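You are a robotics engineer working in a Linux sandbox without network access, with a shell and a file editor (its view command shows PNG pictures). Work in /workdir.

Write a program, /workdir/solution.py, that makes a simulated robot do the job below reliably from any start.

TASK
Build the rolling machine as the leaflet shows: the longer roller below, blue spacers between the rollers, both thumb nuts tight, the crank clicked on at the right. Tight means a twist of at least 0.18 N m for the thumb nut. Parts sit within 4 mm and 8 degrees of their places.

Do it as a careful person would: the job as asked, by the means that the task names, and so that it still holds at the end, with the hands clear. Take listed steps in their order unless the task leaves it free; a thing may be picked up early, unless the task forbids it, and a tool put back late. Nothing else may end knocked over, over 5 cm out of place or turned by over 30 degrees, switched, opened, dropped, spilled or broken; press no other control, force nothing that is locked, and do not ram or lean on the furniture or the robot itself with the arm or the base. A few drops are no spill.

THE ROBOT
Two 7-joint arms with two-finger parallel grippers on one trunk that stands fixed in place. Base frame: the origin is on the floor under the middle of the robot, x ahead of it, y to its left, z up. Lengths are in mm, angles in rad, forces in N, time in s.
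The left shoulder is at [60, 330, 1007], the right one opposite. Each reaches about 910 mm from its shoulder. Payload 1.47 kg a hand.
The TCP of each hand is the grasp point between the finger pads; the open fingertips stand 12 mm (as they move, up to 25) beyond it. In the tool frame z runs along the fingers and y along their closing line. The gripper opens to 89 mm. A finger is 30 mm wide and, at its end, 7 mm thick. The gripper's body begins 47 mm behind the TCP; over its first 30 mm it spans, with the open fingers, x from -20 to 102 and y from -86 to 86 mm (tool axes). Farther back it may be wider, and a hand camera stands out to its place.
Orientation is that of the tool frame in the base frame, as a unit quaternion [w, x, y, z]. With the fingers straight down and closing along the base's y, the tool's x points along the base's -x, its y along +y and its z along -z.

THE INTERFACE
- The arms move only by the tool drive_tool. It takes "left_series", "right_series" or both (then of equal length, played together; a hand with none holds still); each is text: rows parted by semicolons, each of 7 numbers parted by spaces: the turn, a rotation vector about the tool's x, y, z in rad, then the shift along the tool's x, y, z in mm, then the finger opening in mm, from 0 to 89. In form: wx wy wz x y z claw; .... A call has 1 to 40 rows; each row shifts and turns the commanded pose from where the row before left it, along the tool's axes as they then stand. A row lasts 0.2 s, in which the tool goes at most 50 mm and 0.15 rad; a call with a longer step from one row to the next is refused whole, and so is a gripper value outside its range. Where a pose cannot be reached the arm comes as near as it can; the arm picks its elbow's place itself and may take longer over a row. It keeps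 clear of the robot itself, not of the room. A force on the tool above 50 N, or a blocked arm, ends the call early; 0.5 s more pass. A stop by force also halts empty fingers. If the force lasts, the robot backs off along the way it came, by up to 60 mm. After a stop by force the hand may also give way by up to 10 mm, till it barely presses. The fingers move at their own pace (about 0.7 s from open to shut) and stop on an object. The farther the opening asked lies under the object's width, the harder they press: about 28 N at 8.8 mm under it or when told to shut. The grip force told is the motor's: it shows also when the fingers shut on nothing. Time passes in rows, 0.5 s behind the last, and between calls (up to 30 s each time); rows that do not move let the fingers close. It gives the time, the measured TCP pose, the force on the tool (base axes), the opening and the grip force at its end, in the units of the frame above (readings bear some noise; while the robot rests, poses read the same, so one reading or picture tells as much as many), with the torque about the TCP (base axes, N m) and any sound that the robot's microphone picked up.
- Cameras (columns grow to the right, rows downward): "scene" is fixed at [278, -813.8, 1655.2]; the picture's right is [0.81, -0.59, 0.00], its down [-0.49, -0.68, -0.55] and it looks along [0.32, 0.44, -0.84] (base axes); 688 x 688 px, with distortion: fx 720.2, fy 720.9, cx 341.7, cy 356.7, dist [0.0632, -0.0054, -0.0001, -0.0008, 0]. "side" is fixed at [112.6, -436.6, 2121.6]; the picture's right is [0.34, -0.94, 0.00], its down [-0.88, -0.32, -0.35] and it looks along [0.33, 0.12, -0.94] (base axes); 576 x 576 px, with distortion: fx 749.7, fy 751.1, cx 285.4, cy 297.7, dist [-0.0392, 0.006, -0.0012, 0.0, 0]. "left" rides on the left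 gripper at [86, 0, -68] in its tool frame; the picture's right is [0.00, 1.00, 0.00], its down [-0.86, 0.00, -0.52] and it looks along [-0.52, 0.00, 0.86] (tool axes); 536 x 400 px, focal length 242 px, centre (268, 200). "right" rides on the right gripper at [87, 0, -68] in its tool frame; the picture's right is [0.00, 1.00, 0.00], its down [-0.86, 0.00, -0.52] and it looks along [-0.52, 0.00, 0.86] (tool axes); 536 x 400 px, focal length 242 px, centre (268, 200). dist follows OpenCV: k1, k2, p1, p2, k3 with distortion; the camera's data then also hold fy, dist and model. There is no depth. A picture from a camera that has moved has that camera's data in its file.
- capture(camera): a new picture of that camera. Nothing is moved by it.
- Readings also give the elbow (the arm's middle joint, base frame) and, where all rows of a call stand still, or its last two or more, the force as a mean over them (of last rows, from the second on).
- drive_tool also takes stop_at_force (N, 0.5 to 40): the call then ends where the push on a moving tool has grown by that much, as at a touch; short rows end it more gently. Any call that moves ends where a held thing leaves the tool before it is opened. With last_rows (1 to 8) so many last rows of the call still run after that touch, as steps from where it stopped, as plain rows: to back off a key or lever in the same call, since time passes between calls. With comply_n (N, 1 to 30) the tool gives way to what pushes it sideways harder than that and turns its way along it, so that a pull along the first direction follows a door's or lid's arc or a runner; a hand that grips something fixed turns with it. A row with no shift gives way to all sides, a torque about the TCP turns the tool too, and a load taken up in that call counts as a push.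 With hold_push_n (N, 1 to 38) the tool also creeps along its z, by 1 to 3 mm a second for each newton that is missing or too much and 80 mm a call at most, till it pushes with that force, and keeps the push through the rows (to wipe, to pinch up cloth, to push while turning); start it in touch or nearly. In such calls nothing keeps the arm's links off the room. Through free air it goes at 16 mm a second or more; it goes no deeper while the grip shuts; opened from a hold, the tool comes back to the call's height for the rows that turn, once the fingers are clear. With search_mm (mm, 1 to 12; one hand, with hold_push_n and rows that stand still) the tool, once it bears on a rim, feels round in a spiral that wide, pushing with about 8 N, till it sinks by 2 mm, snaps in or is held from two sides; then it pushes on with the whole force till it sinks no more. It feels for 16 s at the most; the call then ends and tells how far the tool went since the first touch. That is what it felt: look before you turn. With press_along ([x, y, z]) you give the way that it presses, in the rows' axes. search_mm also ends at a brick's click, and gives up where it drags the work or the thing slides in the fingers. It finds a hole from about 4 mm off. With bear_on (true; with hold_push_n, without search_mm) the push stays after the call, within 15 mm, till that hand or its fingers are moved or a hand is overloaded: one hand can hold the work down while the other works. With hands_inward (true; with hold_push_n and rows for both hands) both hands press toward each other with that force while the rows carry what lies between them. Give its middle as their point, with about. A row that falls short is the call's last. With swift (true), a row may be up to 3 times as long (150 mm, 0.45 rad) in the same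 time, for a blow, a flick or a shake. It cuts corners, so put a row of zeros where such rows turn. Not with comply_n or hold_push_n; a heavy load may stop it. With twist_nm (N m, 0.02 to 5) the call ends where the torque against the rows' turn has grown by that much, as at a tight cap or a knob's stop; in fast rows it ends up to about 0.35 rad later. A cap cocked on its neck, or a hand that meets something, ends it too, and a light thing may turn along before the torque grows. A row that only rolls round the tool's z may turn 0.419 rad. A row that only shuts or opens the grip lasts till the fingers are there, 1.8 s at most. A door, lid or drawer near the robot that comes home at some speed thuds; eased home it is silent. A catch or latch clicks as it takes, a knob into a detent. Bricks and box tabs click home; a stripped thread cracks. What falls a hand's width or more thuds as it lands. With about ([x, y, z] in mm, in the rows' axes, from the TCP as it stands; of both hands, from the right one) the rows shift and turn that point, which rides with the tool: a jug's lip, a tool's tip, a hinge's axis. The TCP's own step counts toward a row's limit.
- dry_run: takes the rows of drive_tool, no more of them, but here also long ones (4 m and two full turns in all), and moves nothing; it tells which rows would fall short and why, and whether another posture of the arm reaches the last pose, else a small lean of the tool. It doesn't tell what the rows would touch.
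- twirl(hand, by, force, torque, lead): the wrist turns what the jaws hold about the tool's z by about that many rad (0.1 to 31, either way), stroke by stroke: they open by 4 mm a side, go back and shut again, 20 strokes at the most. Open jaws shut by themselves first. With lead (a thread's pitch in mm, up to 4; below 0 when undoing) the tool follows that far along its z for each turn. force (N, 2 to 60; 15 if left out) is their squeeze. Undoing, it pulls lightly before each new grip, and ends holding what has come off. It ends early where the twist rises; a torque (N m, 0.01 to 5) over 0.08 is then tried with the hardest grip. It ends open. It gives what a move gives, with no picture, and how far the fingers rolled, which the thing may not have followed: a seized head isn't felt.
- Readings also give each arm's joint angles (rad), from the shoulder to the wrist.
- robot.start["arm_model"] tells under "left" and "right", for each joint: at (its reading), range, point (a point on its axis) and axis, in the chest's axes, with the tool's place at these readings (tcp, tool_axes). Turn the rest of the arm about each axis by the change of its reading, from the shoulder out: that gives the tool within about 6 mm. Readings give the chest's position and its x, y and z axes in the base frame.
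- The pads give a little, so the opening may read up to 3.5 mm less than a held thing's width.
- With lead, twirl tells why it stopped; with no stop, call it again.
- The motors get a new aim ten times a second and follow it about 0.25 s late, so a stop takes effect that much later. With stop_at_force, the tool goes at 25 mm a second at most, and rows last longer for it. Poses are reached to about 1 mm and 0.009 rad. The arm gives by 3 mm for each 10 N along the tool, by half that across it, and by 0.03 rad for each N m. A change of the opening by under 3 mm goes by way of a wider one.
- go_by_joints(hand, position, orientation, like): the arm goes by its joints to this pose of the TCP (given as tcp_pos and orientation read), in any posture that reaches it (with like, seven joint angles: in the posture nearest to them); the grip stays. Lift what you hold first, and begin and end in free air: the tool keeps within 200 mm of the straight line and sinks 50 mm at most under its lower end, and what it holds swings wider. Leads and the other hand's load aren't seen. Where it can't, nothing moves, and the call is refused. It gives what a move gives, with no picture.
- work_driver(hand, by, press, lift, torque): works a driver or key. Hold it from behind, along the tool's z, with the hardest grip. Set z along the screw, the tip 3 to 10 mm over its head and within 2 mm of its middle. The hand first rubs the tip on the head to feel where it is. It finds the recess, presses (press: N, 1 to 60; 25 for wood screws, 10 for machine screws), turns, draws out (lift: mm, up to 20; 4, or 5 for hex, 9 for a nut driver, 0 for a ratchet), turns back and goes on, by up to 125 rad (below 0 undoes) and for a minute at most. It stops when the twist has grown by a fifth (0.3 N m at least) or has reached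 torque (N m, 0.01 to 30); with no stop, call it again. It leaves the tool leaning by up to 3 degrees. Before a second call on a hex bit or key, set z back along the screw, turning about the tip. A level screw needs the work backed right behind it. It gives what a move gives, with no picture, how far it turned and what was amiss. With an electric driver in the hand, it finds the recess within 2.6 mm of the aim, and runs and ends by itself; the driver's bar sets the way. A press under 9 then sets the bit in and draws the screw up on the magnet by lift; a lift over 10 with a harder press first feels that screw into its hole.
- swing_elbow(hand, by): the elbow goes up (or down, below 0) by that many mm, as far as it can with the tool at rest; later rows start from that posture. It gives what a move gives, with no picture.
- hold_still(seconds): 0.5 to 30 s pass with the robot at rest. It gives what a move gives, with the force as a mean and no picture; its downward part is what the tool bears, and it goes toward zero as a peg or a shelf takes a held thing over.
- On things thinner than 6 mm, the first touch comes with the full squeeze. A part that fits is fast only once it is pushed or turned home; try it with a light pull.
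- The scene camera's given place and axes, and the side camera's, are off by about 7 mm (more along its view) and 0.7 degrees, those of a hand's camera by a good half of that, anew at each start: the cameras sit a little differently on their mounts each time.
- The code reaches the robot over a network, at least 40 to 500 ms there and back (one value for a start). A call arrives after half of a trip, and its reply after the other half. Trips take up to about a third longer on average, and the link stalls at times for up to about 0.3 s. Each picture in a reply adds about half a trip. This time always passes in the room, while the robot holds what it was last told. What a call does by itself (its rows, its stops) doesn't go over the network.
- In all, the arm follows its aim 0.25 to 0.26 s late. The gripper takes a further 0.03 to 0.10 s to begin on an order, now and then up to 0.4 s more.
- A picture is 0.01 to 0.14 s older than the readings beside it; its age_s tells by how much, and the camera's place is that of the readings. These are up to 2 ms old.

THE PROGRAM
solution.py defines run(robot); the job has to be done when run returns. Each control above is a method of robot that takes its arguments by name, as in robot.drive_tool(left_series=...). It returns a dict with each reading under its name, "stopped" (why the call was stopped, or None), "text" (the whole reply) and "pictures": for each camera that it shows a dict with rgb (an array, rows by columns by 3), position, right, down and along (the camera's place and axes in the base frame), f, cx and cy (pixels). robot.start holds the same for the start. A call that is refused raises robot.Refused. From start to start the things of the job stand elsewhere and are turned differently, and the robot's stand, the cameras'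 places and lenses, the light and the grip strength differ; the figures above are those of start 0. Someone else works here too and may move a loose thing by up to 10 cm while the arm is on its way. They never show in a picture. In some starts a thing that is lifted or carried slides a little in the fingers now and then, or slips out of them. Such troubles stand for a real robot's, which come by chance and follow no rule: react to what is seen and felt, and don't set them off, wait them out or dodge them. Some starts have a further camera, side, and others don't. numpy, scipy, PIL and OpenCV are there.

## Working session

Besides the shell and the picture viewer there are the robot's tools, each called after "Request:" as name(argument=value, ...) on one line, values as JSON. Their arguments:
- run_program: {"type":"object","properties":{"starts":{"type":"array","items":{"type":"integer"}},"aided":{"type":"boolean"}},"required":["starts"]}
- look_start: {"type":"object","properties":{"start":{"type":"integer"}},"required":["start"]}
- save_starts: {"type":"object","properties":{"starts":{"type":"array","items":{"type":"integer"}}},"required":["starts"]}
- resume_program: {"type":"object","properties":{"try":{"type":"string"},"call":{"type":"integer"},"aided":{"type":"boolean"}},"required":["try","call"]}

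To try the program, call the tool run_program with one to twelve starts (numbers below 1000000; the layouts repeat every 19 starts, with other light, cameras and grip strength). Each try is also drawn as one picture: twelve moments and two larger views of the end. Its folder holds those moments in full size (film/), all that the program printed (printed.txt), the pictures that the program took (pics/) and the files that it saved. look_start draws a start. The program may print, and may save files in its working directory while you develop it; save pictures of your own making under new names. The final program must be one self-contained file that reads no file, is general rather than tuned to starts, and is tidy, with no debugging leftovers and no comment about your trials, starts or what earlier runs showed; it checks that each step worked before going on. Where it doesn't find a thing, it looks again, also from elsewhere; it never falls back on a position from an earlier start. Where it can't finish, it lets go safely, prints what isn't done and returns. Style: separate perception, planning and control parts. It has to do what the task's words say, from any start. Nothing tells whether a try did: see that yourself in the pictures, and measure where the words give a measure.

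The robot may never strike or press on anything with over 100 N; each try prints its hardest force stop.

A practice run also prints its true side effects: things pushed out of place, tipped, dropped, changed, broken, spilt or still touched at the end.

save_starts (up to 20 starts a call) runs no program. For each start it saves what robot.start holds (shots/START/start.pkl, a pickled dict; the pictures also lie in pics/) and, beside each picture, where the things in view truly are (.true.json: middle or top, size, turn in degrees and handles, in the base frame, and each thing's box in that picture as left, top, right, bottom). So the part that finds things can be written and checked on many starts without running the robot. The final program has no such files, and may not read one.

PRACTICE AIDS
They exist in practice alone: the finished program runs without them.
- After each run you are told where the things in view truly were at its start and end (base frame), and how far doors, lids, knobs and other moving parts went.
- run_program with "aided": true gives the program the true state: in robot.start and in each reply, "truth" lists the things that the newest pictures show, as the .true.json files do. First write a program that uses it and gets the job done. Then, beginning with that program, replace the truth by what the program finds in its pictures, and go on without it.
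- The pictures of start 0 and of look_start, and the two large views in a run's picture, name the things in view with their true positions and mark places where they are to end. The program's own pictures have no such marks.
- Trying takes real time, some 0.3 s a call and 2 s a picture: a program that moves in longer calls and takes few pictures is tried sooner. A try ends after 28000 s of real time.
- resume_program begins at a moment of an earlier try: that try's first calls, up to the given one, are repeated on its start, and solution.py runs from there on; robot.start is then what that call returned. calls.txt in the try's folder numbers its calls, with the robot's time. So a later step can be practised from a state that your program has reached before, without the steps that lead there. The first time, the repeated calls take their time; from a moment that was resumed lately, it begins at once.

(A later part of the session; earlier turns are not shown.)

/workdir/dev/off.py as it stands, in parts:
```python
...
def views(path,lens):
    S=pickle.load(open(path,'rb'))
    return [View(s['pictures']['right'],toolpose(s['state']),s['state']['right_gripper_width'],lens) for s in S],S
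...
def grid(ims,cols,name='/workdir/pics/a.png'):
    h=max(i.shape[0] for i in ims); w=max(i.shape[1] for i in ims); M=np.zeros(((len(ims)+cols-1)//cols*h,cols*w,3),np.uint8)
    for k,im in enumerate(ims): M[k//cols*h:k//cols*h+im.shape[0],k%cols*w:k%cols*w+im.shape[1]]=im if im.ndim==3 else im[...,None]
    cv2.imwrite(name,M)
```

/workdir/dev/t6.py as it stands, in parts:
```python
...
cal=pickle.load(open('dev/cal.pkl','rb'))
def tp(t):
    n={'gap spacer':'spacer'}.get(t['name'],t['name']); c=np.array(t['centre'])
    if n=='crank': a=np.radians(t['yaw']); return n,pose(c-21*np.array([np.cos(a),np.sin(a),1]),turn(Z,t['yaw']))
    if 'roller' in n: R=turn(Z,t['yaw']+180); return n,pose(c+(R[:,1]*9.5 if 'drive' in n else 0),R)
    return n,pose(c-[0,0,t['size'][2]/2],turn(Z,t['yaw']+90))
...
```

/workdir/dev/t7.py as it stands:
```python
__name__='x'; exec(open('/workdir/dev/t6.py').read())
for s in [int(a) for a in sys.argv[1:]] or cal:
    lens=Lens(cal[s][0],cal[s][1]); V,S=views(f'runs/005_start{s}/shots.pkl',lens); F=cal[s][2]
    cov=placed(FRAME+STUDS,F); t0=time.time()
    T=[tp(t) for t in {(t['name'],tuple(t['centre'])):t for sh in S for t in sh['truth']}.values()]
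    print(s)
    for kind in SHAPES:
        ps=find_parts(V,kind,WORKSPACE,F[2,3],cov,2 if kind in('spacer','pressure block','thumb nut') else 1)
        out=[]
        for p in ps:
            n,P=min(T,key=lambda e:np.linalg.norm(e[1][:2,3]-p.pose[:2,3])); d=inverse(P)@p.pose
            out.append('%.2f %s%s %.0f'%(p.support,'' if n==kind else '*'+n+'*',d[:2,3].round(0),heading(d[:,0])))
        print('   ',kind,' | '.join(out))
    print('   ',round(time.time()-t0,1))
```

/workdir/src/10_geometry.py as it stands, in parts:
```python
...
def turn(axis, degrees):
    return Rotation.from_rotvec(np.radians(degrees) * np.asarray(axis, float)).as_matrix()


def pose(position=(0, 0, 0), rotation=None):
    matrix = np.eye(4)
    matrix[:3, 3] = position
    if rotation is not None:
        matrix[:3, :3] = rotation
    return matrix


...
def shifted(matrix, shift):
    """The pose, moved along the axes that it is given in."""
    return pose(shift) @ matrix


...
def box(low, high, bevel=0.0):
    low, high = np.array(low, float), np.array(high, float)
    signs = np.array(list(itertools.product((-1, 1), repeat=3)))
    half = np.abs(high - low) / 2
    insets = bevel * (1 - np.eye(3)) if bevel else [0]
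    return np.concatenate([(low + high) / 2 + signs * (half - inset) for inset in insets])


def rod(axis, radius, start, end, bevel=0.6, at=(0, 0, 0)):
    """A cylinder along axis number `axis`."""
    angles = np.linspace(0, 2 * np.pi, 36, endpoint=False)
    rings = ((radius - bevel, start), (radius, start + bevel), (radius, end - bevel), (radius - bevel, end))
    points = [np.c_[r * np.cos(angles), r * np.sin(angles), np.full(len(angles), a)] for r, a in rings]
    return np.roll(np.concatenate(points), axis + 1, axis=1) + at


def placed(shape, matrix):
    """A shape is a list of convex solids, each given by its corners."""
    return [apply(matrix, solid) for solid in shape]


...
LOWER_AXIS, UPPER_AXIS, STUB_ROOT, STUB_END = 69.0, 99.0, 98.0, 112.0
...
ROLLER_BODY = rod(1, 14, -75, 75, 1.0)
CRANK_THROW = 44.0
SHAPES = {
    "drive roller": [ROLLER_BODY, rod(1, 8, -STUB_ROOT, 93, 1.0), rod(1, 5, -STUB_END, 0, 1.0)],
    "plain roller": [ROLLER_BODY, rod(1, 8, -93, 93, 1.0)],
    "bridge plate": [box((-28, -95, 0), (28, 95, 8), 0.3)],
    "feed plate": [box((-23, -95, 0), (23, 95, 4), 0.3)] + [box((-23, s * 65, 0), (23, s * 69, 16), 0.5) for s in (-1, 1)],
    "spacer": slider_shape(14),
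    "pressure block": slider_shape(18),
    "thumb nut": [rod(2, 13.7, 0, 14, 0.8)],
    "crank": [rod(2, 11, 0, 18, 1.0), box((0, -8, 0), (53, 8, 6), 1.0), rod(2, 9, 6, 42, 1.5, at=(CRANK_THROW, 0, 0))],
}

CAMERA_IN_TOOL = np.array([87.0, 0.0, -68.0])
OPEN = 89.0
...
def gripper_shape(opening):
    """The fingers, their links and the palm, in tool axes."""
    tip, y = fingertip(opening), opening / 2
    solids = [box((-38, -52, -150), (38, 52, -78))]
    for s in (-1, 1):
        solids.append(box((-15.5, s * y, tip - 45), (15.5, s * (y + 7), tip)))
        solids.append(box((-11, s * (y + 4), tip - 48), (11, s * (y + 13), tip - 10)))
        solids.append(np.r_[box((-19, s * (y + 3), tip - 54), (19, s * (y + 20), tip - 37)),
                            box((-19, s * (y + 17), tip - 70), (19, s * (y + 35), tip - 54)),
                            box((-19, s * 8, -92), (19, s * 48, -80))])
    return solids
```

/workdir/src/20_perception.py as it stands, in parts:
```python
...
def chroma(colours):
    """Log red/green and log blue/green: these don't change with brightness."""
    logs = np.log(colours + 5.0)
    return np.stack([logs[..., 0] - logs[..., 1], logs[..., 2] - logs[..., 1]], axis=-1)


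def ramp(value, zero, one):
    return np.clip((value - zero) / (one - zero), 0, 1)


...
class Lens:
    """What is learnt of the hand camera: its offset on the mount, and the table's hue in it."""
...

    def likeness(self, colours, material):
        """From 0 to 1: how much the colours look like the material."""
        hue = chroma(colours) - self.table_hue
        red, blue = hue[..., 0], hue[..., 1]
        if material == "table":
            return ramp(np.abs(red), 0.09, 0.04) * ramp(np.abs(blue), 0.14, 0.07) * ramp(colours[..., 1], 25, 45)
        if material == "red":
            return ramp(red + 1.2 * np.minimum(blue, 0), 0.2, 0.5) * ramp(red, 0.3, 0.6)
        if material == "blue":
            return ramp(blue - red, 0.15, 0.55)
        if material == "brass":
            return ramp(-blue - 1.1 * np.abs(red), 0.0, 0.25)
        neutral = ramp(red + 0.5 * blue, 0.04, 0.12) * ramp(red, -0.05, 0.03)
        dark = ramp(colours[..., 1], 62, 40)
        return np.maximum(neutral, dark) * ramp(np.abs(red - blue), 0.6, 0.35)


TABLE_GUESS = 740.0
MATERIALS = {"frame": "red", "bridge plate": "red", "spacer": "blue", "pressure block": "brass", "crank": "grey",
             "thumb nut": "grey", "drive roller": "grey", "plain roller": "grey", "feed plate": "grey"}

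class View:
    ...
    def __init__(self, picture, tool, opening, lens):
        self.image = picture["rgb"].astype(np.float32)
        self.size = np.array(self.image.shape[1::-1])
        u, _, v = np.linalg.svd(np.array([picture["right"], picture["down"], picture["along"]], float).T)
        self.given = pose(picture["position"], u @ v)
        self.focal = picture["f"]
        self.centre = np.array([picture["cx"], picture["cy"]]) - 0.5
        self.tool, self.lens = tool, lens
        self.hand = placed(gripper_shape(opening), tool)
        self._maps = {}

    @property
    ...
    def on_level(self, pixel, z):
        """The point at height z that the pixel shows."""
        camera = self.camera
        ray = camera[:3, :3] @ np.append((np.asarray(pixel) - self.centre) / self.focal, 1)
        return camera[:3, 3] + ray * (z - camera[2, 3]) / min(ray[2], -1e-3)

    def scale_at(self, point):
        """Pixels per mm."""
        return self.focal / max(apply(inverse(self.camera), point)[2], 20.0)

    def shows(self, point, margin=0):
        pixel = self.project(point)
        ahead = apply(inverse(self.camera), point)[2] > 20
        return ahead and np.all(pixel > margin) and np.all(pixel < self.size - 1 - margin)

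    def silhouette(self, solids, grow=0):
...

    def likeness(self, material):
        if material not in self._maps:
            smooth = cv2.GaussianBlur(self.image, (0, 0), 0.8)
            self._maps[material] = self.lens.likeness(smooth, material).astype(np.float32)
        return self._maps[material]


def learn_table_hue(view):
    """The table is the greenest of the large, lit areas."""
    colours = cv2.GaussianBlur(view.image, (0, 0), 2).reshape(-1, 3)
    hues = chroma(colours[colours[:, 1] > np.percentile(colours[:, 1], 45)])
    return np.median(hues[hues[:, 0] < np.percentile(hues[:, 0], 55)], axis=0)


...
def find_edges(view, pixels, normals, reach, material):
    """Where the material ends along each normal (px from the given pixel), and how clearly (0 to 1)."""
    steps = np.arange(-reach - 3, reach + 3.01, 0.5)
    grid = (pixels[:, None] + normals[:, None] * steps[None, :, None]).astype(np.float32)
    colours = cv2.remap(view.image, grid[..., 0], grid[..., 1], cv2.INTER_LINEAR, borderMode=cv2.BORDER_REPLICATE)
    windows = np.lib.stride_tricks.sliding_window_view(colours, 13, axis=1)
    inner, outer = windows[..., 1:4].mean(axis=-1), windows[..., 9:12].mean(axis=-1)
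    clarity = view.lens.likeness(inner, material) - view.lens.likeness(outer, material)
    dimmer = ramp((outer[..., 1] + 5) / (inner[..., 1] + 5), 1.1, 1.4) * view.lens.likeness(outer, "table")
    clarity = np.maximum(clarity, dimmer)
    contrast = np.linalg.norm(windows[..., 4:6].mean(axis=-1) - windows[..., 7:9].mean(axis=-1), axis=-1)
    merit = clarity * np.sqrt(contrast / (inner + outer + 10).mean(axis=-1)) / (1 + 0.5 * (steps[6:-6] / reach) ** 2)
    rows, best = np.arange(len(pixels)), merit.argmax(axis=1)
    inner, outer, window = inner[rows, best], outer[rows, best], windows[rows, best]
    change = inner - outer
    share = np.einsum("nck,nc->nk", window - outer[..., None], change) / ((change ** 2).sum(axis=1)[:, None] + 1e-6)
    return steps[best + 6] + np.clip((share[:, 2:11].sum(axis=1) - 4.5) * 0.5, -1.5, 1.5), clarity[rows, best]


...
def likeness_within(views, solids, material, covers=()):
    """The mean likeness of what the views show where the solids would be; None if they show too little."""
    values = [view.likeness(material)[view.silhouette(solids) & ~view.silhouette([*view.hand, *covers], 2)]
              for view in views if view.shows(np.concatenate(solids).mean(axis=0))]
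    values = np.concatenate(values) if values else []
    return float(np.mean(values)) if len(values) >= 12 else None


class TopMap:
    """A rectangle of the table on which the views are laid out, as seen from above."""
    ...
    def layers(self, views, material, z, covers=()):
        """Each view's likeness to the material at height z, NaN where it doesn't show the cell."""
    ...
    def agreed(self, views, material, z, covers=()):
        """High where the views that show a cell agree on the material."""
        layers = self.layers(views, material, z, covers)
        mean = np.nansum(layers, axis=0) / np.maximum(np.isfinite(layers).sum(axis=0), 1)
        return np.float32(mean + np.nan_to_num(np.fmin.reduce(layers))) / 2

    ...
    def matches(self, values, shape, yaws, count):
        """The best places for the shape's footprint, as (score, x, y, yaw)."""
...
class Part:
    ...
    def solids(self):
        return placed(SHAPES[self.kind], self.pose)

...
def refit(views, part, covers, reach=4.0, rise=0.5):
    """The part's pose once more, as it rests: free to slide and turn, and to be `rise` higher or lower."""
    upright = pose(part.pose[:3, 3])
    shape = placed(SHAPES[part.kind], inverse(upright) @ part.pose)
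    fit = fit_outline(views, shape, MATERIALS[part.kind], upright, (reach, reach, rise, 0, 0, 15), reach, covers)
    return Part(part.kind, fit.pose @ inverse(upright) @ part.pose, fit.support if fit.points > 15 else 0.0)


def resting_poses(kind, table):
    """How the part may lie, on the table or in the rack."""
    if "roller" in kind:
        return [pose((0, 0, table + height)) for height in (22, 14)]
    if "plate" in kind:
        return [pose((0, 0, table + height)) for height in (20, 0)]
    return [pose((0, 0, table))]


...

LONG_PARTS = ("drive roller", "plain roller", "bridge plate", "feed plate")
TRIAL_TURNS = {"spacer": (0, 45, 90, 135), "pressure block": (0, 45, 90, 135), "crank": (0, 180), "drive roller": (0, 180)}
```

View /workdir/pics/a.png

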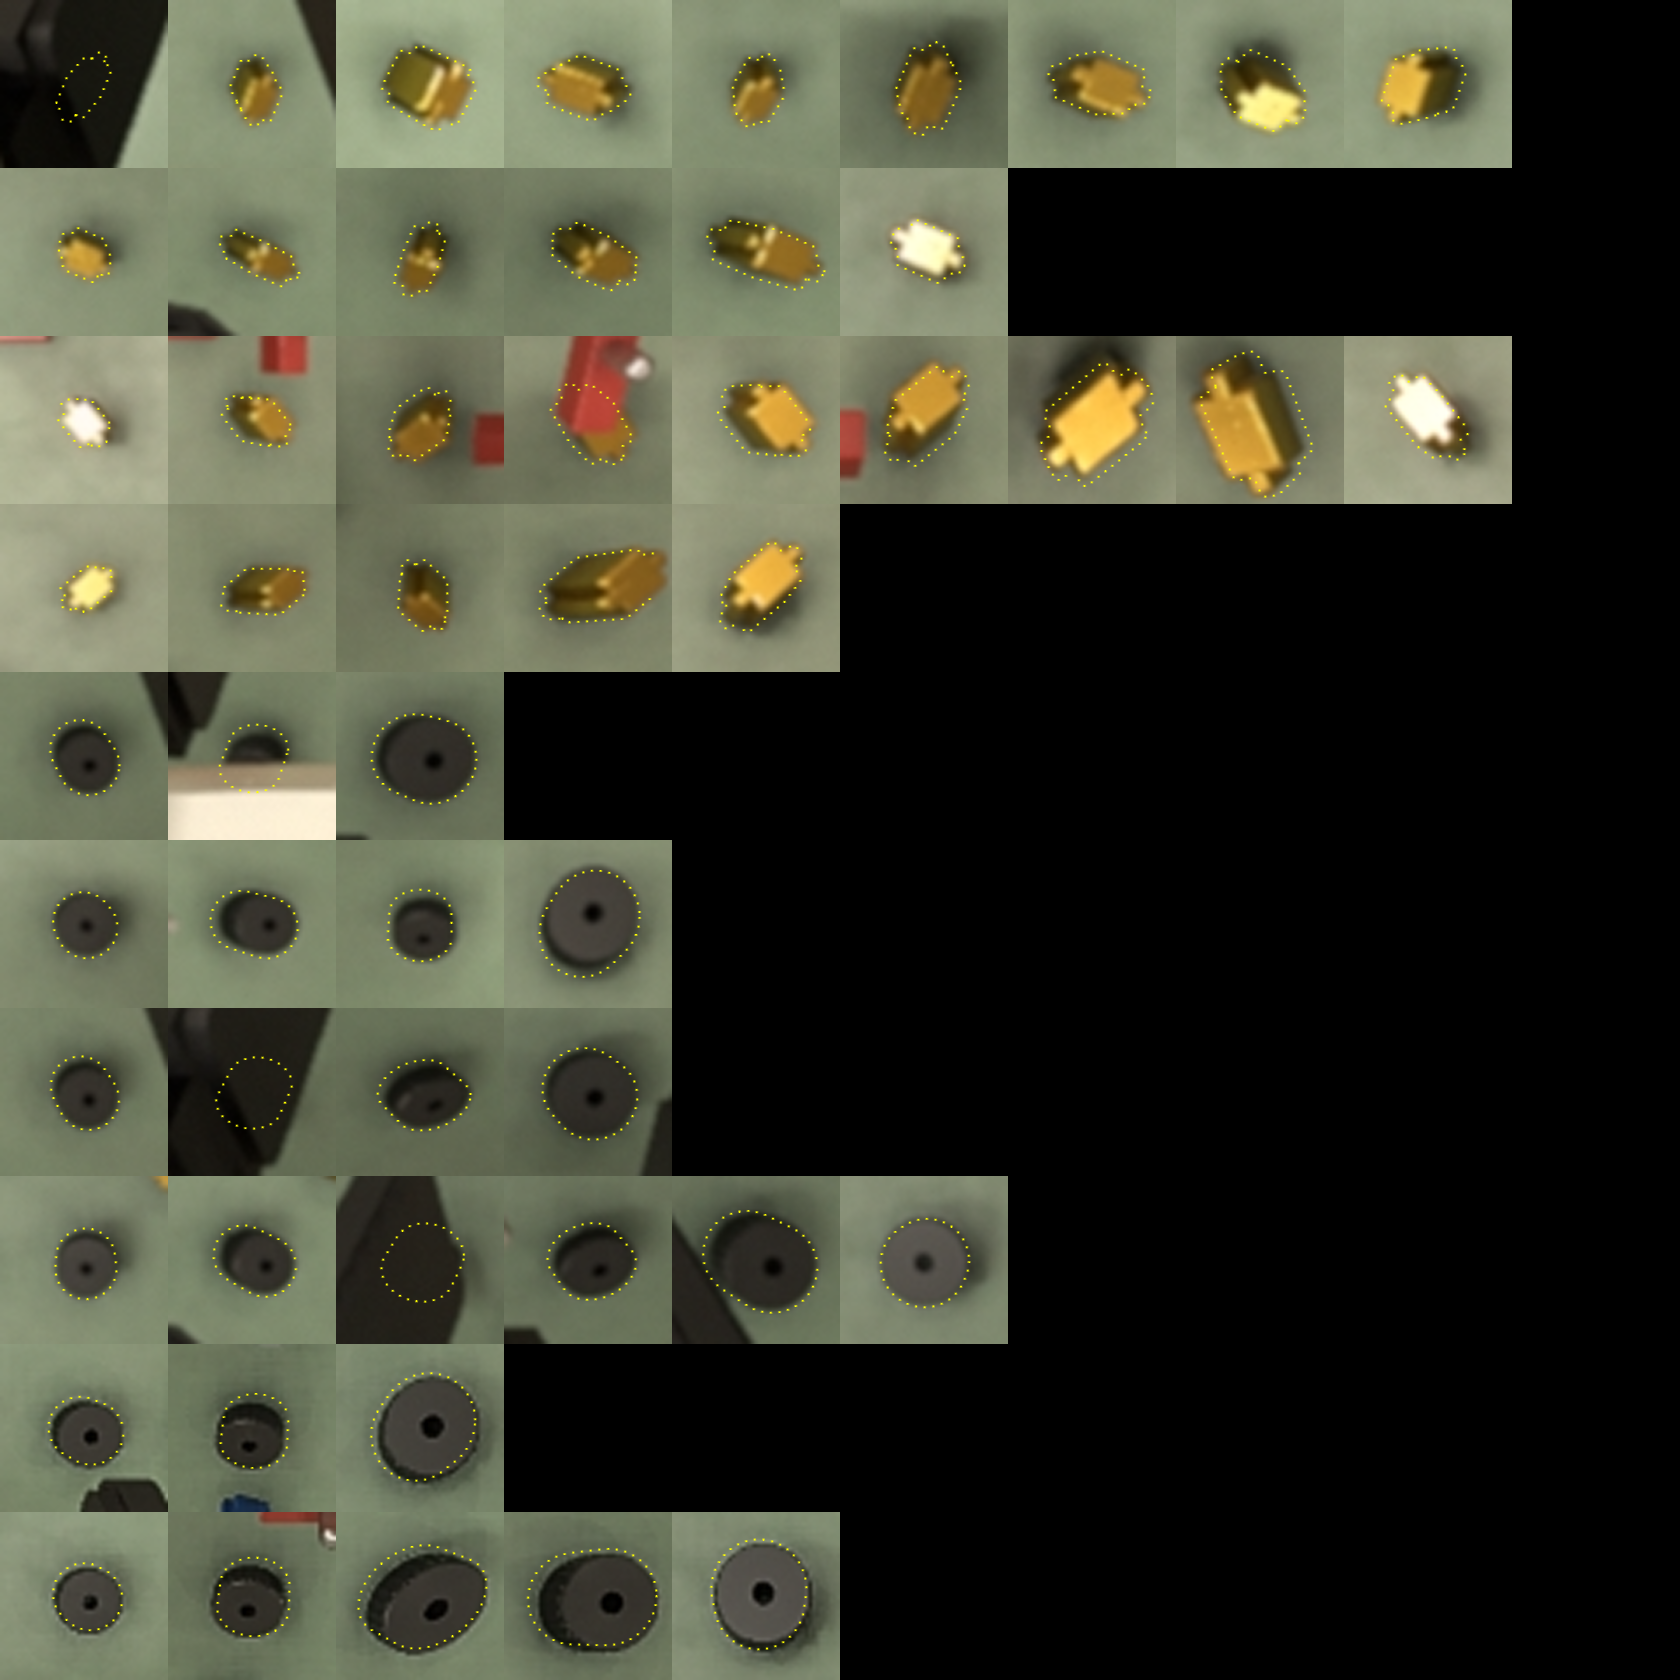

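```bash
cd /workdir && python3 - <<'EOF'
p='src/10_geometry.py'; s=open(p).read()
s=s.replace('"thumb nut": [rod(2, 13.7, 0, 14, 0.8)],','"thumb nut": [rod(2, 13.4, 3, 14, 0.8), rod(2, 7, 0, 4, 0.5)],')
s=s.replace('CRANK_THROW = 44.0','CRANK_THROW = 45.0').replace('rod(2, 9, 6, 42, 1.5, at','rod(2, 8, 6, 42, 1.5, at')
s=s.replace('''CAMERA_IN_TOOL = np''','''LONG_PARTS = ("drive roller", "plain roller", "bridge plate", "feed plate")

CAMERA_BODY = box((50, -24, -112), (106, 24, -54))
CAMERA_IN_TOOL = np''')
open(p,'w').write(s)

p='src/20_perception.py'; s=open(p).read()
a=s.index('    def likeness(self, colours, material):'); b=s.index('TABLE_GUESS =')
s=s[:a].rstrip()+'\n\n\n'+s[b:]
s=s.replace('"thumb nut": "grey"','"thumb nut": "black"')
s=s.replace('''        self._maps = {}
''','''        self._smooth = cv2.GaussianBlur(self.image, (0, 0), 0.8)
        self._maps = {}
        on_table = self.likeness("table") > 0.5
        self.table_light = np.median(self._smooth[on_table, 1]) if np.count_nonzero(on_table) > 2000 else 120.0
''')
a=s.index('    def likeness(self, material):'); b=s.index('def learn_table_hue')
s=s[:a]+'''    def likeness_of(self, colours, material):
        """From 0 to 1: how much the colours look like the material."""
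        hue = chroma(colours) - self.lens.table_hue
        red, blue, light = hue[..., 0], hue[..., 1], colours[..., 1]
        if material == "table":
            return ramp(np.abs(red), 0.09, 0.04) * ramp(np.abs(blue), 0.14, 0.07) * ramp(light, 25, 45)
        if material == "red":
            return ramp(red + 1.2 * np.minimum(blue, 0), 0.2, 0.5) * ramp(red, 0.3, 0.6)
        if material == "blue":
            return ramp(blue - red, 0.15, 0.55)
        if material == "brass":
            return np.maximum(ramp(-blue - 1.1 * np.abs(red), 0.0, 0.25), ramp(light, 235, 250))
        light = light / self.table_light
        neutral = ramp(red + 0.5 * blue, 0.04, 0.12) * ramp(red, -0.05, 0.03)
        if material == "black":
            neutral = neutral * ramp(light, 0.95, 0.7)
        return np.maximum(neutral, ramp(light, 0.5, 0.33)) * ramp(np.abs(red - blue), 0.6, 0.35)

    def likeness(self, material):
        if material not in self._maps:
            self._maps[material] = self.likeness_of(self._smooth, material).astype(np.float32)
        return self._maps[material]


'''+s[b:]
s=s.replace('view.lens.likeness(','view.likeness_of(')
a=s.index('def resting_poses')
s=s[:a]+'''def resting_pose(kind, table):
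    """How the part lies when it waits, with its middle over the origin."""
    height = {"drive roller": 22, "plain roller": 22, "bridge plate": 20, "feed plate": 20}.get(kind, 0)
    return pose((-21 if kind == "crank" else 0, 0, table + height))


def clearest(views, solids, covers, count=4):
    """The views that show most of the solids."""
    middle = np.concatenate(solids).mean(axis=0)
    showing = [view for view in views if view.shows(middle, 10)]
    showing.sort(key=lambda view: -np.count_nonzero(view.silhouette(solids) & ~view.silhouette([*view.hand, *covers])))
    return showing[:count]


def tell_roller(views, roller, covers):
    """The roller under its right name, with a stub on its negative y."""
    for half_turn in (0, 180):
        turned = roller.pose @ pose(rotation=turn(Z, half_turn))
        if (likeness_within(views, placed([rod(1, 4, 1 - STUB_END, -STUB_ROOT)], turned), "grey", covers) or 0) > 0.5:
            return Part("drive roller", turned, roller.support)
    return roller


def find_parts(views, kind, area, table, covers):
    """The parts of this kind that the views show within the area, the best seen first."""
    sought = "plain roller" if "roller" in kind else kind
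    rest = resting_pose(sought, table)
    shape = placed(SHAPES[sought], rest)
    level = table + 6 if kind == "crank" else shape[0][:, 2].mean()
    values = area.agreed(views, MATERIALS[kind], level, covers)
    found = []
    for score, x, y, yaw in area.matches(values, shape, range(0, 180, 3 if kind in LONG_PARTS else 15), 4):
        guesses = [Part(sought, pose((x, y, 0), turn(Z, yaw + extra)) @ rest) for extra in TRIAL_TURNS.get(kind, (0,))]
        chosen = clearest(views, guesses[0].solids, covers) if score > 0.25 else []
        if chosen:
            part = max((refit(chosen, guess, covers, 6.0) for guess in guesses), key=lambda part: part.support)
            part.support *= likeness_within(chosen, part.solids, MATERIALS[kind], covers) or 0
            found.append(tell_roller(chosen, part, covers) if "roller" in kind else part)
    return sorted((part for part in found if part.kind == kind), key=lambda part: -part.support)


TRIAL_TURNS = {"spacer": (0, 45, 90, 135), "pressure block": (0, 45, 90, 135), "crank": (0, 180)}
'''
open(p,'w').write(s)
EOF
sed -i 's/,cov,2 if kind in.*/,cov)/' dev/t7.py
OMP_NUM_THREADS=1 python3 dev/t7.py 1 2 4 7 10 > /tmp/a.txt & OMP_NUM_THREADS=1 python3 dev/t7.py 11 13 15 16 17 >/tmp/b.txt; wait; cat /tmp/a.txt /tmp/b.txt | cut -c1-130
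```

```text
1
    drive roller 0.61 [-0.  0.] -0 | 0.31 *leaflet*[-92. -87.] 2
    plain roller 0.47 [1. 1.] 180
    bridge plate 0.89 [1. 0.] 180 | 0.41 [  1. -89.] 180 | 0.14 *little toadstool*[-28. -94.] 171
    feed plate 0.87 [1. 0.] 180 | 0.24 *drive roller*[-8. -2.] 180 | 0.00 *roof spot*[-188. -125.] 0 | 0.00 *crank*[-221.  111.] -
    spacer 0.86 [0. 0.] -179 | 0.83 [0. 0.] -179
    pressure block 0.76 [-0.  1.] 180 | 0.46 [ 0. -2.] 2
    thumb nut 0.84 [0. 1.] 86 | 0.64 [ 1. -0.] 6 | 0.33 *crank*[37.  0.] -147 | 0.24 *leaflet*[  27. -117.] -15
    crank 0.48 [-1.  1.] -2 | 0.26 *leaflet*[ -90. -136.] -91 | 0.13 *leaflet*[ 30. -75.] -84 | 0.00 *roof spot*[-131.    5.] 0
    14.8
2
    drive roller 0.72 [0. 1.] 0 | 0.00 *roof spot*[ -96. -111.] 0 | 0.00 *thumb nut*[98. 93.] -113
    plain roller 0.54 [1. 1.] 0
    bridge plate 0.66 [2. 1.] 0 | 0.37 [  2. -99.] 0
    feed plate 0.80 [1. 1.] 0 | 0.34 *leaflet*[ 106. -130.] -0 | 0.15 *thumb nut*[ 371. -201.] 4 | 0.00 *thumb nut*[ 304. -281.] 9
    spacer 0.85 [-1. -2.] 1 | 0.80 [-0.  1.] -178
    pressure block 0.71 [-0. -1.] 2 | 0.51 [ 1. -1.] 179 | 0.16 *feed plate*[-8. 91.] 180 | 0.00 *drive roller*[-107.   64.] 107
    thumb nut 0.82 [1. 1.] 9 | 0.80 [-1.  0.] 165 | 0.18 *roof spot*[-67. -47.] 16 | 0.00 *leaflet*[  54. -365.] 20
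    crank 0.61 [-2.  1.] 0 | 0.23 *leaflet*[ 142. -186.] -93 | 0.11 *roof spot*[-110.  -44.] 7 | 0.00 *thumb nut*[ 78. 232.] 151
    17.1
4
    drive roller 0.61 [-1.  0.] 0 | 0.00 *roof spot*[-246. -111.] 0
    plain roller 0.49 [-1.  0.] 0 | 0.09 *spacer*[-101. -161.] 153
    bridge plate 0.84 [-1.  1.] 0 | 0.26 [ -0. -98.] 0 | 0.16 [-1. 94.] 0 | 0.10 *crank*[-45.  68.] 173
    feed plate 0.81 [-0.  1.] 0 | 0.59 *crank*[-26.  45.] 98 | 0.15 *pressure block*[ 41. 234.] 138 | 0.04 *leaflet*[ 17. 155.] 7
    spacer 0.87 [1. 1.] 0 | 0.86 [-0.  1.] -179
    pressure block 0.79 [ 0. -1.] 179 | 0.65 [1. 1.] 175 | 0.00 *spacer*[ -69. -148.] 107
    thumb nut 0.58 [-1.  1.] 32 | 0.19 *crank*[48.  4.] 96 | 0.18 *roof spot*[-66. -51.] 15 | 0.00 *spacer*[-222.  186.] -50
    crank 0.57 [-1. -1.] 1 | 0.08 *leaflet*[ 27. -61.] -92 | 0.00 *thumb nut*[-277. -162.] -13
    18.3
7
    drive roller 0.54 [-0.  0.] 0 | 0.00 [-207.  -60.] 16 | 0.00 *crank*[123. 277.] -66
    plain roller 0.40 [0. 2.] -180
    bridge plate 0.86 [1. 0.] -180 | 0.14 [ -0. 103.] -180 | 0.06 *leaflet*[ -35. -166.] 97 | 0.05 *leaflet*[ -19. -130.] 60
    feed plate 0.76 [ 2. -0.] -180 | 0.26 *leaflet*[ -85. -116.] -0 | 0.15 *drive roller*[-4. -1.] -175 | 0.14 *crank*[106. 261.] 
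    spacer 0.82 [-1. -1.] 0 | 0.77 [1. 1.] 180
    pressure block 0.76 [-0.  1.] -0 | 0.74 [0. 1.] -2
    thumb nut 0.79 [-0. -0.] -1 | 0.71 [0. 0.] 48 | 0.26 *crank*[49.  4.] 122
    crank 0.53 [-1.  0.] 1 | 0.22 *leaflet*[  63. -233.] 116 | 0.00 *thumb nut*[-125.   41.] 68 | 0.00 *thumb nut*[ -97. -239.] -2
    22.1
10
    drive roller 0.76 [-1.  0.] -0 | 0.00 *roof spot*[-146.  -87.] 0
    plain roller 0.55 [-1. -1.] -0 | 0.07 *crank*[209. 123.] 32
    bridge plate 0.81 [-0. -1.] 0 | 0.18 [-1. 92.] -0 | 0.06 *leaflet*[ -43. -121.] 179 | 0.05 *leaflet*[   2. -100.] 126
    feed plate 0.57 [-0. -0.] -0 | 0.32 *drive roller*[-10.   4.] 0 | 0.29 *crank*[ 98. 168.] 98 | 0.14 *leaflet*[99. 55.] 0
    spacer 0.87 [-1. -0.] -1 | 0.85 [-1. -0.] -178
    pressure block 0.74 [ 0. -0.] 180 | 0.73 [-1. -1.] 1 | 0.08 *feed plate*[-12.  80.] 173
    thumb nut 0.71 [-1. -1.] -1 | 0.68 [-2. -1.] 22 | 0.16 *leaflet*[ 45. -34.] 21 | 0.13 *crank*[57. -7.] 20
    crank 0.29 [56. -7.] 166 | 0.00 *roof spot*[-63.  13.] 105 | 0.00 *spacer*[-164. -239.] 22 | 0.00 *roof spot*[-118.  -20.] 150
    20.5
11
    drive roller 0.79 [0. 1.] -0
    plain roller 0.59 [0. 1.] -0 | 0.22 *leaflet*[ 136. -230.] 6 | 0.00 *thumb nut*[-29. 317.] 117
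    bridge plate 0.87 [0. 1.] -0 | 0.32 [ -0. -99.] -1 | 0.17 [ 0. 94.] -0 | 0.05 *leaflet*[ -44. -130.] 180
    feed plate 0.72 [0. 1.] -0 | 0.32 *drive roller*[-9.  6.] -0 | 0.00 *thumb nut*[ 52. 269.] -153 | 0.00 *leaflet*[109.  88.] 5
    spacer 0.87 [-0.  1.] 180 | 0.87 [0. 1.] -0
    pressure block 0.76 [-1.  0.] -180 | 0.75 [-1.  1.] -180
    thumb nut 0.81 [-1. -1.] 132 | 0.69 [1. 1.] -27 | 0.50 *leaflet*[ 159. -261.] 19 | 0.31 *leaflet*[ 160. -298.] 20
    crank 0.51 [-2.  0.] -0 | 0.36 *leaflet*[ 163. -260.] -85 | 0.00 *roof spot*[ -64. -100.] 150 | 0.00 *thumb nut*[236. -63.] 11
    14.9
13
    drive roller 0.54 [-1.  1.] -0 | 0.26 *feed plate*[104.  16.] 19 | 0.00 *pressure block*[-73. 243.] 178
    plain roller 0.35 [-1.  2.] -180
    bridge plate 0.83 [-1.  1.] 180 | 0.32 [  -1. -103.] 180 | 0.13 [ -1. 108.] -180 | 0.03 *leaflet*[ -20. -126.] 60
    feed plate 0.68 [-0.  1.] 180 | 0.17 *drive roller*[-5. -0.] -180 | 0.14 *pressure block*[-64. 263.] 178 | 0.11 *pressure bloc
    spacer 0.90 [-2.  1.] 179 | 0.82 [0. 2.] 178
    pressure block 0.76 [ 2. -0.] -176 | 0.74 [-1. -1.] -180
    thumb nut 0.81 [-1.  1.] 37 | 0.72 [ 1. -1.] -176 | 0.23 *crank*[50.  1.] 63
    crank 0.50 [-2. -0.] -1 | 0.10 *pressure block*[-216.  -17.] -93 | 0.00 *thumb nut*[ -79. -169.] 86 | 0.00 *thumb nut*[ 107. -
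    16.4
15
    drive roller 0.66 [-0. -1.] -0 | 0.00 [-182.  113.] -19
    plain roller 0.55 [-0. -1.] -0 | 0.11 *leaflet*[ 59. 181.] -11
    bridge plate 0.55 [-0. -2.] -0 | 0.11 *leaflet*[ -12. -144.] 30 | 0.08 *leaflet*[  29. -116.] 166
    feed plate 0.78 [ 1. -1.] -0 | 0.16 *thumb nut*[180. 155.] 77 | 0.04 *leaflet*[ 52. 185.] -12 | 0.00 *thumb nut*[235.  68.] 16
    spacer 0.83 [ 1. -1.] 180 | 0.83 [ 1. -1.] 177
    pressure block 0.73 [1. 0.] -179 | 0.30 *feed plate*[20. 87.] 96 | 0.20 *feed plate*[-9. 87.] 119 | 0.11 *feed plate*[20. 25.]
    thumb nut 0.81 [1. 0.] 63 | 0.79 [ 1. -1.] -15 | 0.28 [-41.  27.] 84 | 0.00 *roof spot*[-162.  -47.] 15
    crank 0.58 [ 0. -0.] 2 | 0.00 *leaflet*[ 31. -88.] 83 | 0.00 *leaflet*[ -6. -39.] -7 | 0.00 *spacer*[  74. -253.] 38
    18.2
16
    drive roller 0.64 [1. 0.] 0 | 0.00 *leaflet*[100. 187.] -176 | 0.00 [-154.  -56.] 7
    plain roller 0.48 [1. 1.] -180
    bridge plate 0.81 [0. 0.] 180 | 0.56 [  0. -99.] 180 | 0.13 [  0. 100.] -180 | 0.07 *leaflet*[ -41. -152.] -180
    feed plate 0.72 [1. 0.] -180 | 0.37 *leaflet*[  95. -123.] 0 | 0.30 *drive roller*[-8.  3.] -180 | 0.14 *leaflet*[  12. -389.]
    spacer 0.84 [ 1. -0.] 0 | 0.81 [ 0. -1.] -1
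    pressure block 0.69 [0. 1.] -180 | 0.66 [-0. -1.] 1 | 0.20 *thumb nut*[-117.  -42.] 101
    thumb nut 0.87 [ 0. -0.] 23 | 0.80 [ 1. -0.] -4 | 0.00 *leaflet*[  27. -313.] 19 | 0.00 *leaflet*[  36. -473.] 19
    crank 0.58 [-0.  1.] 0 | 0.40 *leaflet*[ -15. -217.] -15 | 0.00 *roof spot*[-105. -105.] 0 | 0.00 *thumb nut*[-129.  -23.] 86
    22.1
17
    drive roller 0.57 [1. 7.] 0 | 0.30 *feed plate*[123.  -5.] 8
    plain roller 0.50 [1. 0.] -180 | 0.00 *crank*[261.  69.] 90
    bridge plate 0.84 [ 1. -1.] -180 | 0.17 [ 0. 93.] -180 | 0.04 *crank*[-107.   84.] 94 | 0.00 *crank*[-79. 131.] 162
    feed plate 0.72 [ 2. -1.] -180 | 0.31 *crank*[-128.   36.] 89 | 0.14 *drive roller*[ 2. 11.] 178 | 0.06 *leaflet*[ 58. 230.] -
    spacer 0.88 [ 1. -1.] 1 | 0.88 [-1. -2.] 180
    pressure block 0.82 [2. 1.] 180 | 0.78 [1. 0.] 180
    thumb nut 0.76 [ 2. -0.] 46 | 0.70 [-0. -2.] -73 | 0.32 *crank*[53.  8.] 89
    crank 0.25 [-46. 200.] 24 | 0.00 *roof spot*[-166.  -20.] 150 | 0.00 [-40. 157.] 105
    20.2
```

```bash
cd /workdir && cat > dev/t9.py <<'EOF'
__name__='x'; exec(open('/workdir/dev/t6.py').read())
ims=[]
for s,kind in ((10,'crank'),(17,'crank'),(4,'thumb nut'),(15,'pressure block')):
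    lens=Lens(cal[s][0],cal[s][1]); V,S=views(f'runs/005_start{s}/shots.pkl',lens); F=cal[s][2]
    T=[tp(t) for t in {(t['name'],tuple(t['centre'])):t for sh in S for t in sh['truth']}.values()]
    for n,P in T:
        if n!=kind: continue
        A=TopMap(P[:3,3]-70,P[:3,3]+70)
        L=A.layers(V,MATERIALS[n],746,placed(FRAME+STUDS,F))
        L=list(L)+[A.agreed(V,MATERIALS[n],746,placed(FRAME+STUDS,F))]
        ims+=[cv2.resize(np.dstack([np.where(np.isnan(l),100,l*255),np.nan_to_num(l)*255,np.nan_to_num(l)*255]).astype(np.uint8),None,fx=2,fy=2) for l in L]
grid(ims,11)
EOF
python3 dev/t9.py
```

```text
(no output)
```

View /workdir/pics/a.png

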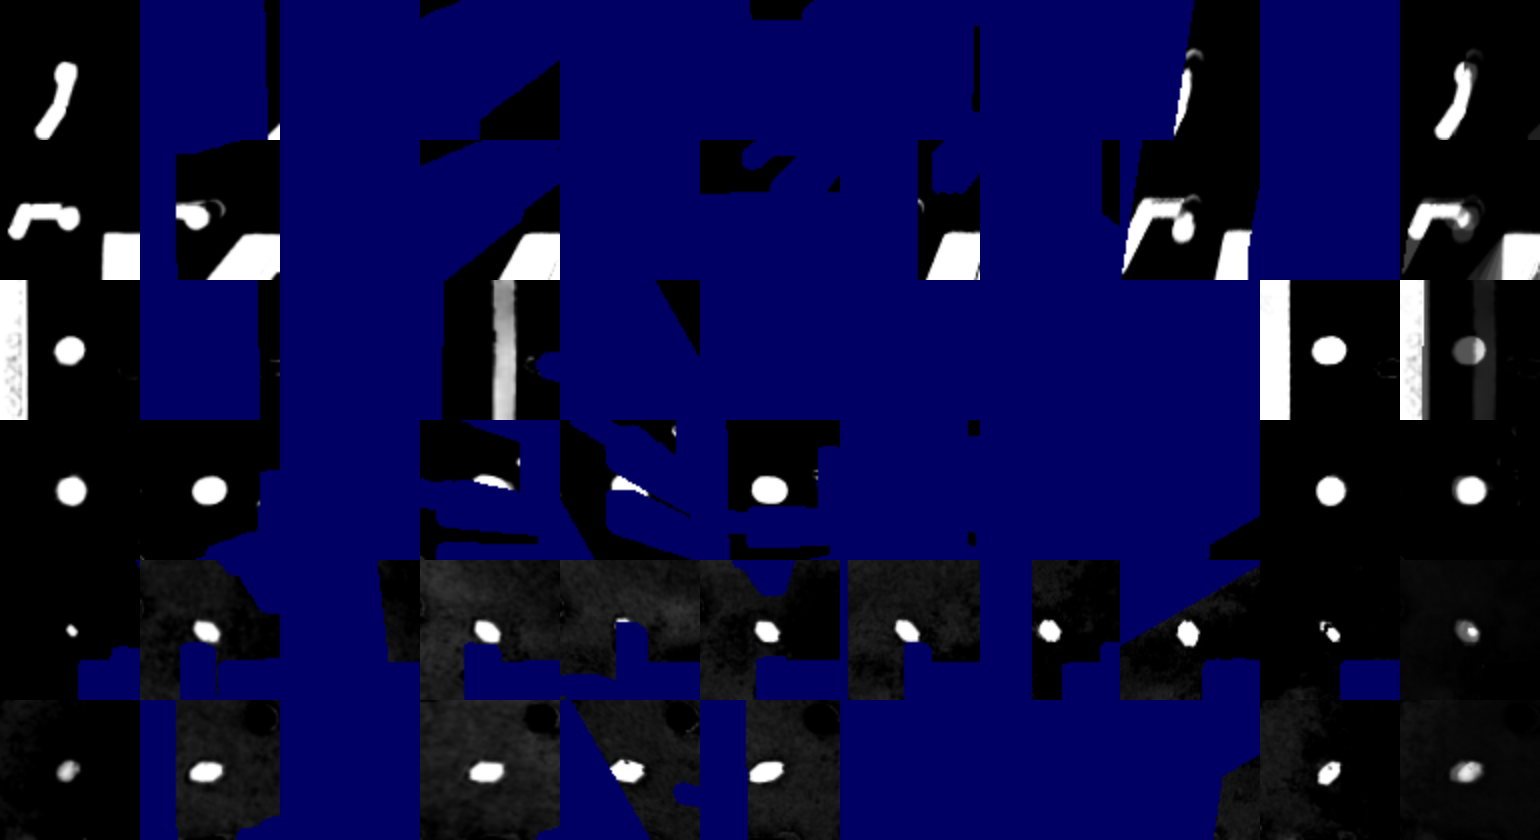

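```bash
cd /workdir && python3 - <<'EOF'
p='src/10_geometry.py'; s=open(p).read()
s=s.replace('solids = [box((-38, -52, -150), (38, 52, -78))]','solids = [box((-40, -52, -150), (40, 52, -78))]')
open(p,'w').write(s)
p='src/20_perception.py'; s=open(p).read()
s=s.replace('''            return np.maximum(ramp(-blue - 1.1 * np.abs(red), 0.0, 0.25), ramp(light, 235, 250))''','''            return np.maximum(ramp(-blue - 1.1 * np.abs(red), 0.04, 0.25), ramp(light, 205, 230))''')
s=s.replace('''        self.hand = placed(gripper_shape(opening), tool)
''','''        self.hand = placed([*gripper_shape(opening), PALM_IN_VIEW], tool)
''')
s=s.replace('''TABLE_GUESS = 740.0
''','''TABLE_GUESS = 740.0
PALM_IN_VIEW = box((30, -50, -75), (45, 50, -53))
''')
a=s.index('def resting_pose')
s=s[:a]+'''def clearest(views, solids, covers, count=4):
    """The views that show the solids largest and least hidden."""
    def worth(view):
        mask = view.silhouette(solids)
        free = np.count_nonzero(mask & ~view.silhouette([*view.hand, *covers], 2)) / max(np.count_nonzero(mask), 1)
        framed = np.mean([view.shows(point, 5) for point in corners[::max(len(corners) // 12, 1)]])
        return (free * framed) ** 4 * view.scale_at(corners[0])

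    corners = np.concatenate(solids)
    ranked = sorted(((worth(view), number) for number, view in enumerate(views) if view.shows(corners.mean(axis=0))))
    return [views[number] for value, number in ranked[::-1][:count] if value > 0.01]


def tell_roller(views, roller, covers):
    """The roller under its right name, with a stub on its negative y."""
    for half_turn in (0, 180):
        turned = roller.pose @ pose(rotation=turn(Z, half_turn))
        if (likeness_within(views, placed([rod(1, 4, 1 - STUB_END, -STUB_ROOT)], turned), "grey", covers) or 0) > 0.5:
            return Part("drive roller", turned, roller.support)
    return roller


def find_long_parts(views, kind, area, table, covers):
    """Rollers and plates are found by their footprints."""
    sought = "plain roller" if "roller" in kind else kind
    rest = pose((0, 0, table + (22 if "roller" in kind else 20)))
    shape = placed(SHAPES[sought], rest)
    values = area.agreed(views, MATERIALS[kind], shape[0][:, 2].mean(), covers)
    found = []
    for score, x, y, yaw in area.matches(values, shape, range(0, 180, 3), 3):
        guess = Part(sought, pose((x, y, 0), turn(Z, yaw)) @ rest)
        chosen = clearest(views, guess.solids, covers) if score > 0.35 else []
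        if chosen:
            part = refit(chosen, guess, covers, 6.0)
            part.support *= likeness_within(chosen, part.solids, MATERIALS[kind], covers) or 0
            found.append(tell_roller(chosen, part, covers) if "roller" in kind else part)
    return [part for part in found if part.kind == kind]


def centre_of(mask):
    moments = cv2.moments(np.uint8(mask), True)
    return np.array([moments["m10"], moments["m01"]]) / max(moments["m00"], 1)


def match_blob(view, kind, place):
    """Ways in which the part may lie at the place, as (overlap with the blob in the picture, part)."""
    labels = cv2.connectedComponents(np.uint8(view.likeness(MATERIALS[kind]) > 0.5))[1]
    touched = labels[view.silhouette([box(place + (-6, -6, 3), place + (6, 6, 9))])]
    if not touched.any():
        return []
    blob = labels == np.bincount(touched[touched > 0]).argmax()
    middle = view.on_level(centre_of(blob), place[2] + 8)
    ways = []
    for lie, yaws in LIES[kind]:
        for yaw in yaws:
            part = Part(kind, pose(place, turn(Z, yaw)) @ lie)
            part.pose = shifted(part.pose, middle - view.on_level(centre_of(view.silhouette(part.solids)), place[2] + 8))
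            mask = view.silhouette(part.solids)
            ways.append((np.count_nonzero(mask & blob) / np.count_nonzero(mask | blob), part))
    return sorted(ways, key=lambda way: -way[0])


def find_small_parts(views, kind, area, table, covers):
    """Small parts are blobs of their material with table all round."""
    values = area.agreed(views, MATERIALS[kind], table + 6, covers)
    ground = np.nan_to_num(np.fmax.reduce(area.layers(views, "table", table, covers)), nan=0.5)
    values = cv2.blur(values, (7, 7)) * ramp(cv2.blur(ground, (45, 45)), 0.5, 0.65)
    found = []
    for _ in range(5):
        cell = np.unravel_index(values.argmax(), values.shape)
        if values[cell] < 0.35:
            break
        cv2.circle(values, (int(cell[1]), int(cell[0])), 12, 0, -1)
        place = np.append(area.origin + area.CELL * np.array(cell), table)
        chosen = clearest(views, [box(place - (15, 15, 0), place + 15)], covers)
        ways = sorted((way for view in chosen[:2] for way in match_blob(view, kind, place)[:2]), key=lambda way: -way[0])
        tries = [(overlap, refit(chosen, part, covers)) for overlap, part in ways[:3] if overlap > 0.45]
        if tries:
            overlap, part = max(tries, key=lambda entry: entry[0] * entry[1].support)
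            part.support *= overlap ** 0.5
            found.append(part)
    return found


def find_parts(views, kind, area, table, covers):
    """The parts of this kind that the views show within the area, the best seen first."""
    finder = find_long_parts if kind in LONG_PARTS else find_small_parts
    distinct = []
    for part in sorted(finder(views, kind, area, table, covers), key=lambda part: -part.support):
        if all(np.linalg.norm(part.middle - other.middle) > 12 for other in distinct):
            distinct.append(part)
    return distinct


LIES = {"spacer": [(pose(), range(0, 180, 15))], "pressure block": [(pose(), range(0, 180, 15))],
        "thumb nut": [(pose(), [0])], "crank": [(pose((-21, 0, 0)), range(0, 360, 12))]}
'''
open(p,'w').write(s)
EOF
sed -i 's/cov=placed(FRAME+STUDS,F); t0/cov=placed(FRAME+STUDS,F)+[find_leaflet(V,F)]; t0/' dev/t7.py
OMP_NUM_THREADS=1 python3 dev/t7.py 1 2 4 7 10 > /tmp/a.txt & OMP_NUM_THREADS=1 python3 dev/t7.py 11 13 15 16 17 >/tmp/b.txt; wait; cat /tmp/a.txt /tmp/b.txt | cut -c1-130
```

```text
1
    drive roller 0.59 [-0.  0.] -0
    plain roller 0.43 [1. 1.] 180 | 0.00 *crank*[-251.   20.] -139
    bridge plate 0.87 [1. 0.] 180
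    feed plate 0.83 [1. 0.] 180 | 0.16 *drive roller*[-7. -2.] -179 | 0.00 *spacer*[-225.   20.] 30
    spacer 0.95 [0. 0.] -179 | 0.91 [1. 0.] 180
    pressure block 0.85 [-0.  1.] 179 | 0.63 [ 0. -1.] -1
    thumb nut 0.94 [0. 1.] 87 | 0.65 [ 1. -0.] -26
    crank 0.57 [-2. -2.] 2
    19.9
2
    drive roller 0.68 [ 1. -1.] 0 | 0.00 *roof spot*[ -96. -111.] 0
    plain roller 0.55 [1. 1.] 0
    bridge plate 0.58 [2. 1.] 0
    feed plate 0.80 [1. 1.] 0 | 0.20 *drive roller*[-8.  6.] -1 | 0.15 *thumb nut*[ 371. -201.] 4
    spacer 0.90 [-0. -2.] 1 | 0.90 [0. 1.] -180
    pressure block 0.82 [ 0. -1.] 1 | 0.69 [ 1. -1.] 0
    thumb nut 0.93 [-1.  0.] 155 | 0.84 [1. 1.] 5
    crank 0.68 [-2.  1.] 1
    20.8
4
    drive roller 0.64 [-1. -0.] 0
    plain roller 0.51 [-1.  0.] 0 | 0.00 *roof spot*[-246. -111.] 0
    bridge plate 0.82 [-1.  1.] 0
    feed plate 0.77 [-1.  1.] 0 | 0.15 *pressure block*[ 41. 234.] 138 | 0.00 *roof spot*[-238. -131.] 0
    spacer 0.93 [1. 1.] 0 | 0.92 [-0.  1.] -180
    pressure block 0.85 [ 0. -1.] 179 | 0.65 [1. 0.] 4
    thumb nut 0.69 [-0.  0.] -11 | 0.58 [-1.  1.] 12 | 0.22 *crank*[46.  6.] 100
    crank 0.67 [-1. -1.] 1
    19.1
7
    drive roller 0.56 [-0.  0.] 0 | 0.00 [-207.  -60.] 16
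    plain roller 0.49 [-0.  2.] -180
    bridge plate 0.82 [1. 0.] -180
    feed plate 0.77 [ 1. -0.] -180 | 0.15 *drive roller*[-4. -1.] -175 | 0.14 *crank*[106. 261.] 114
    spacer 0.93 [-1. -1.] 1 | 0.85 [1. 1.] 180
    pressure block 0.83 [0. 1.] 179 | 0.81 [0. 1.] -0
    thumb nut 0.86 [-0. -0.] -17 | 0.68 [0. 1.] 29 | 0.28 *crank*[47.  6.] 123
    crank 0.65 [-1.  0.] 1
    19.1
10
    drive roller 0.72 [-1.  1.] 0
    plain roller 0.62 [-1. -1.] -0 | 0.49 *crank*[234. 100.] 16
    bridge plate 0.82 [-1. -1.] -0
    feed plate 0.55 [-0. -0.] 0 | 0.13 *drive roller*[ 2. -2.] -5 | 0.00 *crank*[  69. -210.] 106
    spacer 0.92 [-1. -0.] -178 | 0.83 [-1. -0.] -1
    pressure block 0.82 [0. 0.] 179 | 0.80 [-1. -1.] 0
    thumb nut 0.74 [-2. -1.] 4 | 0.74 [-1. -1.] -6 | 0.38 *crank*[48. -7.] 18
    crank 0.13 *roof spot*[-4. 26.] -78
    16.6
11
    drive roller 0.71 [0. 1.] -0
    plain roller 0.58 [0. 2.] -0 | 0.00 *thumb nut*[-29. 317.] 117
    bridge plate 0.85 [0. 1.] -0
    feed plate 0.72 [0. 1.] -0 | 0.22 *drive roller*[-9.  0.] -0 | 0.00 *thumb nut*[ 52. 269.] -153
    spacer 0.95 [-0.  1.] -180 | 0.92 [0. 1.] -0
    pressure block 0.85 [-1.  0.] -179 | 0.82 [-1.  0.] 179
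    thumb nut 0.94 [-1. -1.] 109 | 0.72 [1. 1.] -47 | 0.18 *crank*[45.  5.] 82
    crank 
    19.0
13
    drive roller 0.54 [-1.  1.] -0 | 0.17 *thumb nut*[-59. -78.] 173
    plain roller 0.55 [-1.  2.] -180
    bridge plate 0.86 [-1.  1.] -180
    feed plate 0.66 [-0.  1.] 180 | 0.17 *drive roller*[-5. -0.] -180 | 0.14 *pressure block*[-64. 263.] 178
    spacer 0.96 [-2.  1.] 179 | 0.83 [0. 2.] -3
    pressure block 0.83 [ 2. -0.] 0 | 0.81 [-1. -1.] -178
    thumb nut 0.89 [-2.  1.] 27 | 0.74 [ 1. -1.] -173 | 0.25 *crank*[50.  1.] 62
    crank 0.60 [-2. -0.] -1
    20.3
15
    drive roller 0.66 [-0. -2.] -0 | 0.00 [-182.  113.] -19
    plain roller 0.54 [-0. -1.] -0
    bridge plate 0.42 [ 0. -2.] -0
    feed plate 0.79 [ 1. -1.] -0 | 0.16 *thumb nut*[180. 155.] 77 | 0.00 *thumb nut*[235.  68.] 167
    spacer 0.93 [ 2. -1.] -180 | 0.89 [ 1. -1.] -1
    pressure block 0.72 [-0. -2.] 0 | 0.68 [1. 0.] -176
    thumb nut 0.89 [1. 0.] 67 | 0.85 [ 0. -1.] -7 | 0.36 *crank*[50.  3.] 73
    crank 0.68 [ 0. -1.] 2 | 0.15 *thumb nut*[11. 23.] -123
    18.6
16
    drive roller 0.62 [1. 0.] 0 | 0.00 [-154.  -56.] 7
    plain roller 0.52 [0. 1.] -180
    bridge plate 0.74 [0. 0.] 180
    feed plate 0.71 [1. 0.] -180 | 0.15 *drive roller*[-6.  2.] 178 | 0.14 *leaflet*[  12. -389.] 4
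    spacer 0.90 [ 1. -0.] 0 | 0.89 [ 0. -1.] -1
    pressure block 0.89 [0. 1.] -179 | 0.74 [-0. -0.] -1
    thumb nut 0.92 [ 0. -0.] -4 | 0.79 [ 1. -0.] -29 | 0.23 *crank*[50.  2.] 76
    crank 0.65 [-1.  1.] 0
    19.7
17
    drive roller 0.57 [1. 7.] 0
    plain roller 0.64 [0. 0.] -180 | 0.00 *crank*[261.  69.] 90
    bridge plate 0.81 [ 1. -1.] -180
    feed plate 0.72 [ 2. -1.] -180 | 0.14 *drive roller*[ 2. 11.] 178 | 0.00 *drive roller*[-178.  -87.] 10
    spacer 0.91 [ 1. -1.] -0 | 0.91 [-1. -2.] 1
    pressure block 0.87 [1. 0.] 179 | 0.81 [1. 1.] 180 | 0.30 *roof spot*[ 1. -3.] 128 | 0.29 *roof spot*[ 2. -3.] 141
    thumb nut 0.82 [ 2. -0.] 29 | 0.71 [ 0. -2.] -65 | 0.40 *crank*[52.  6.] 91
    crank 0.67 [0. 0.] 2
    16.1
```

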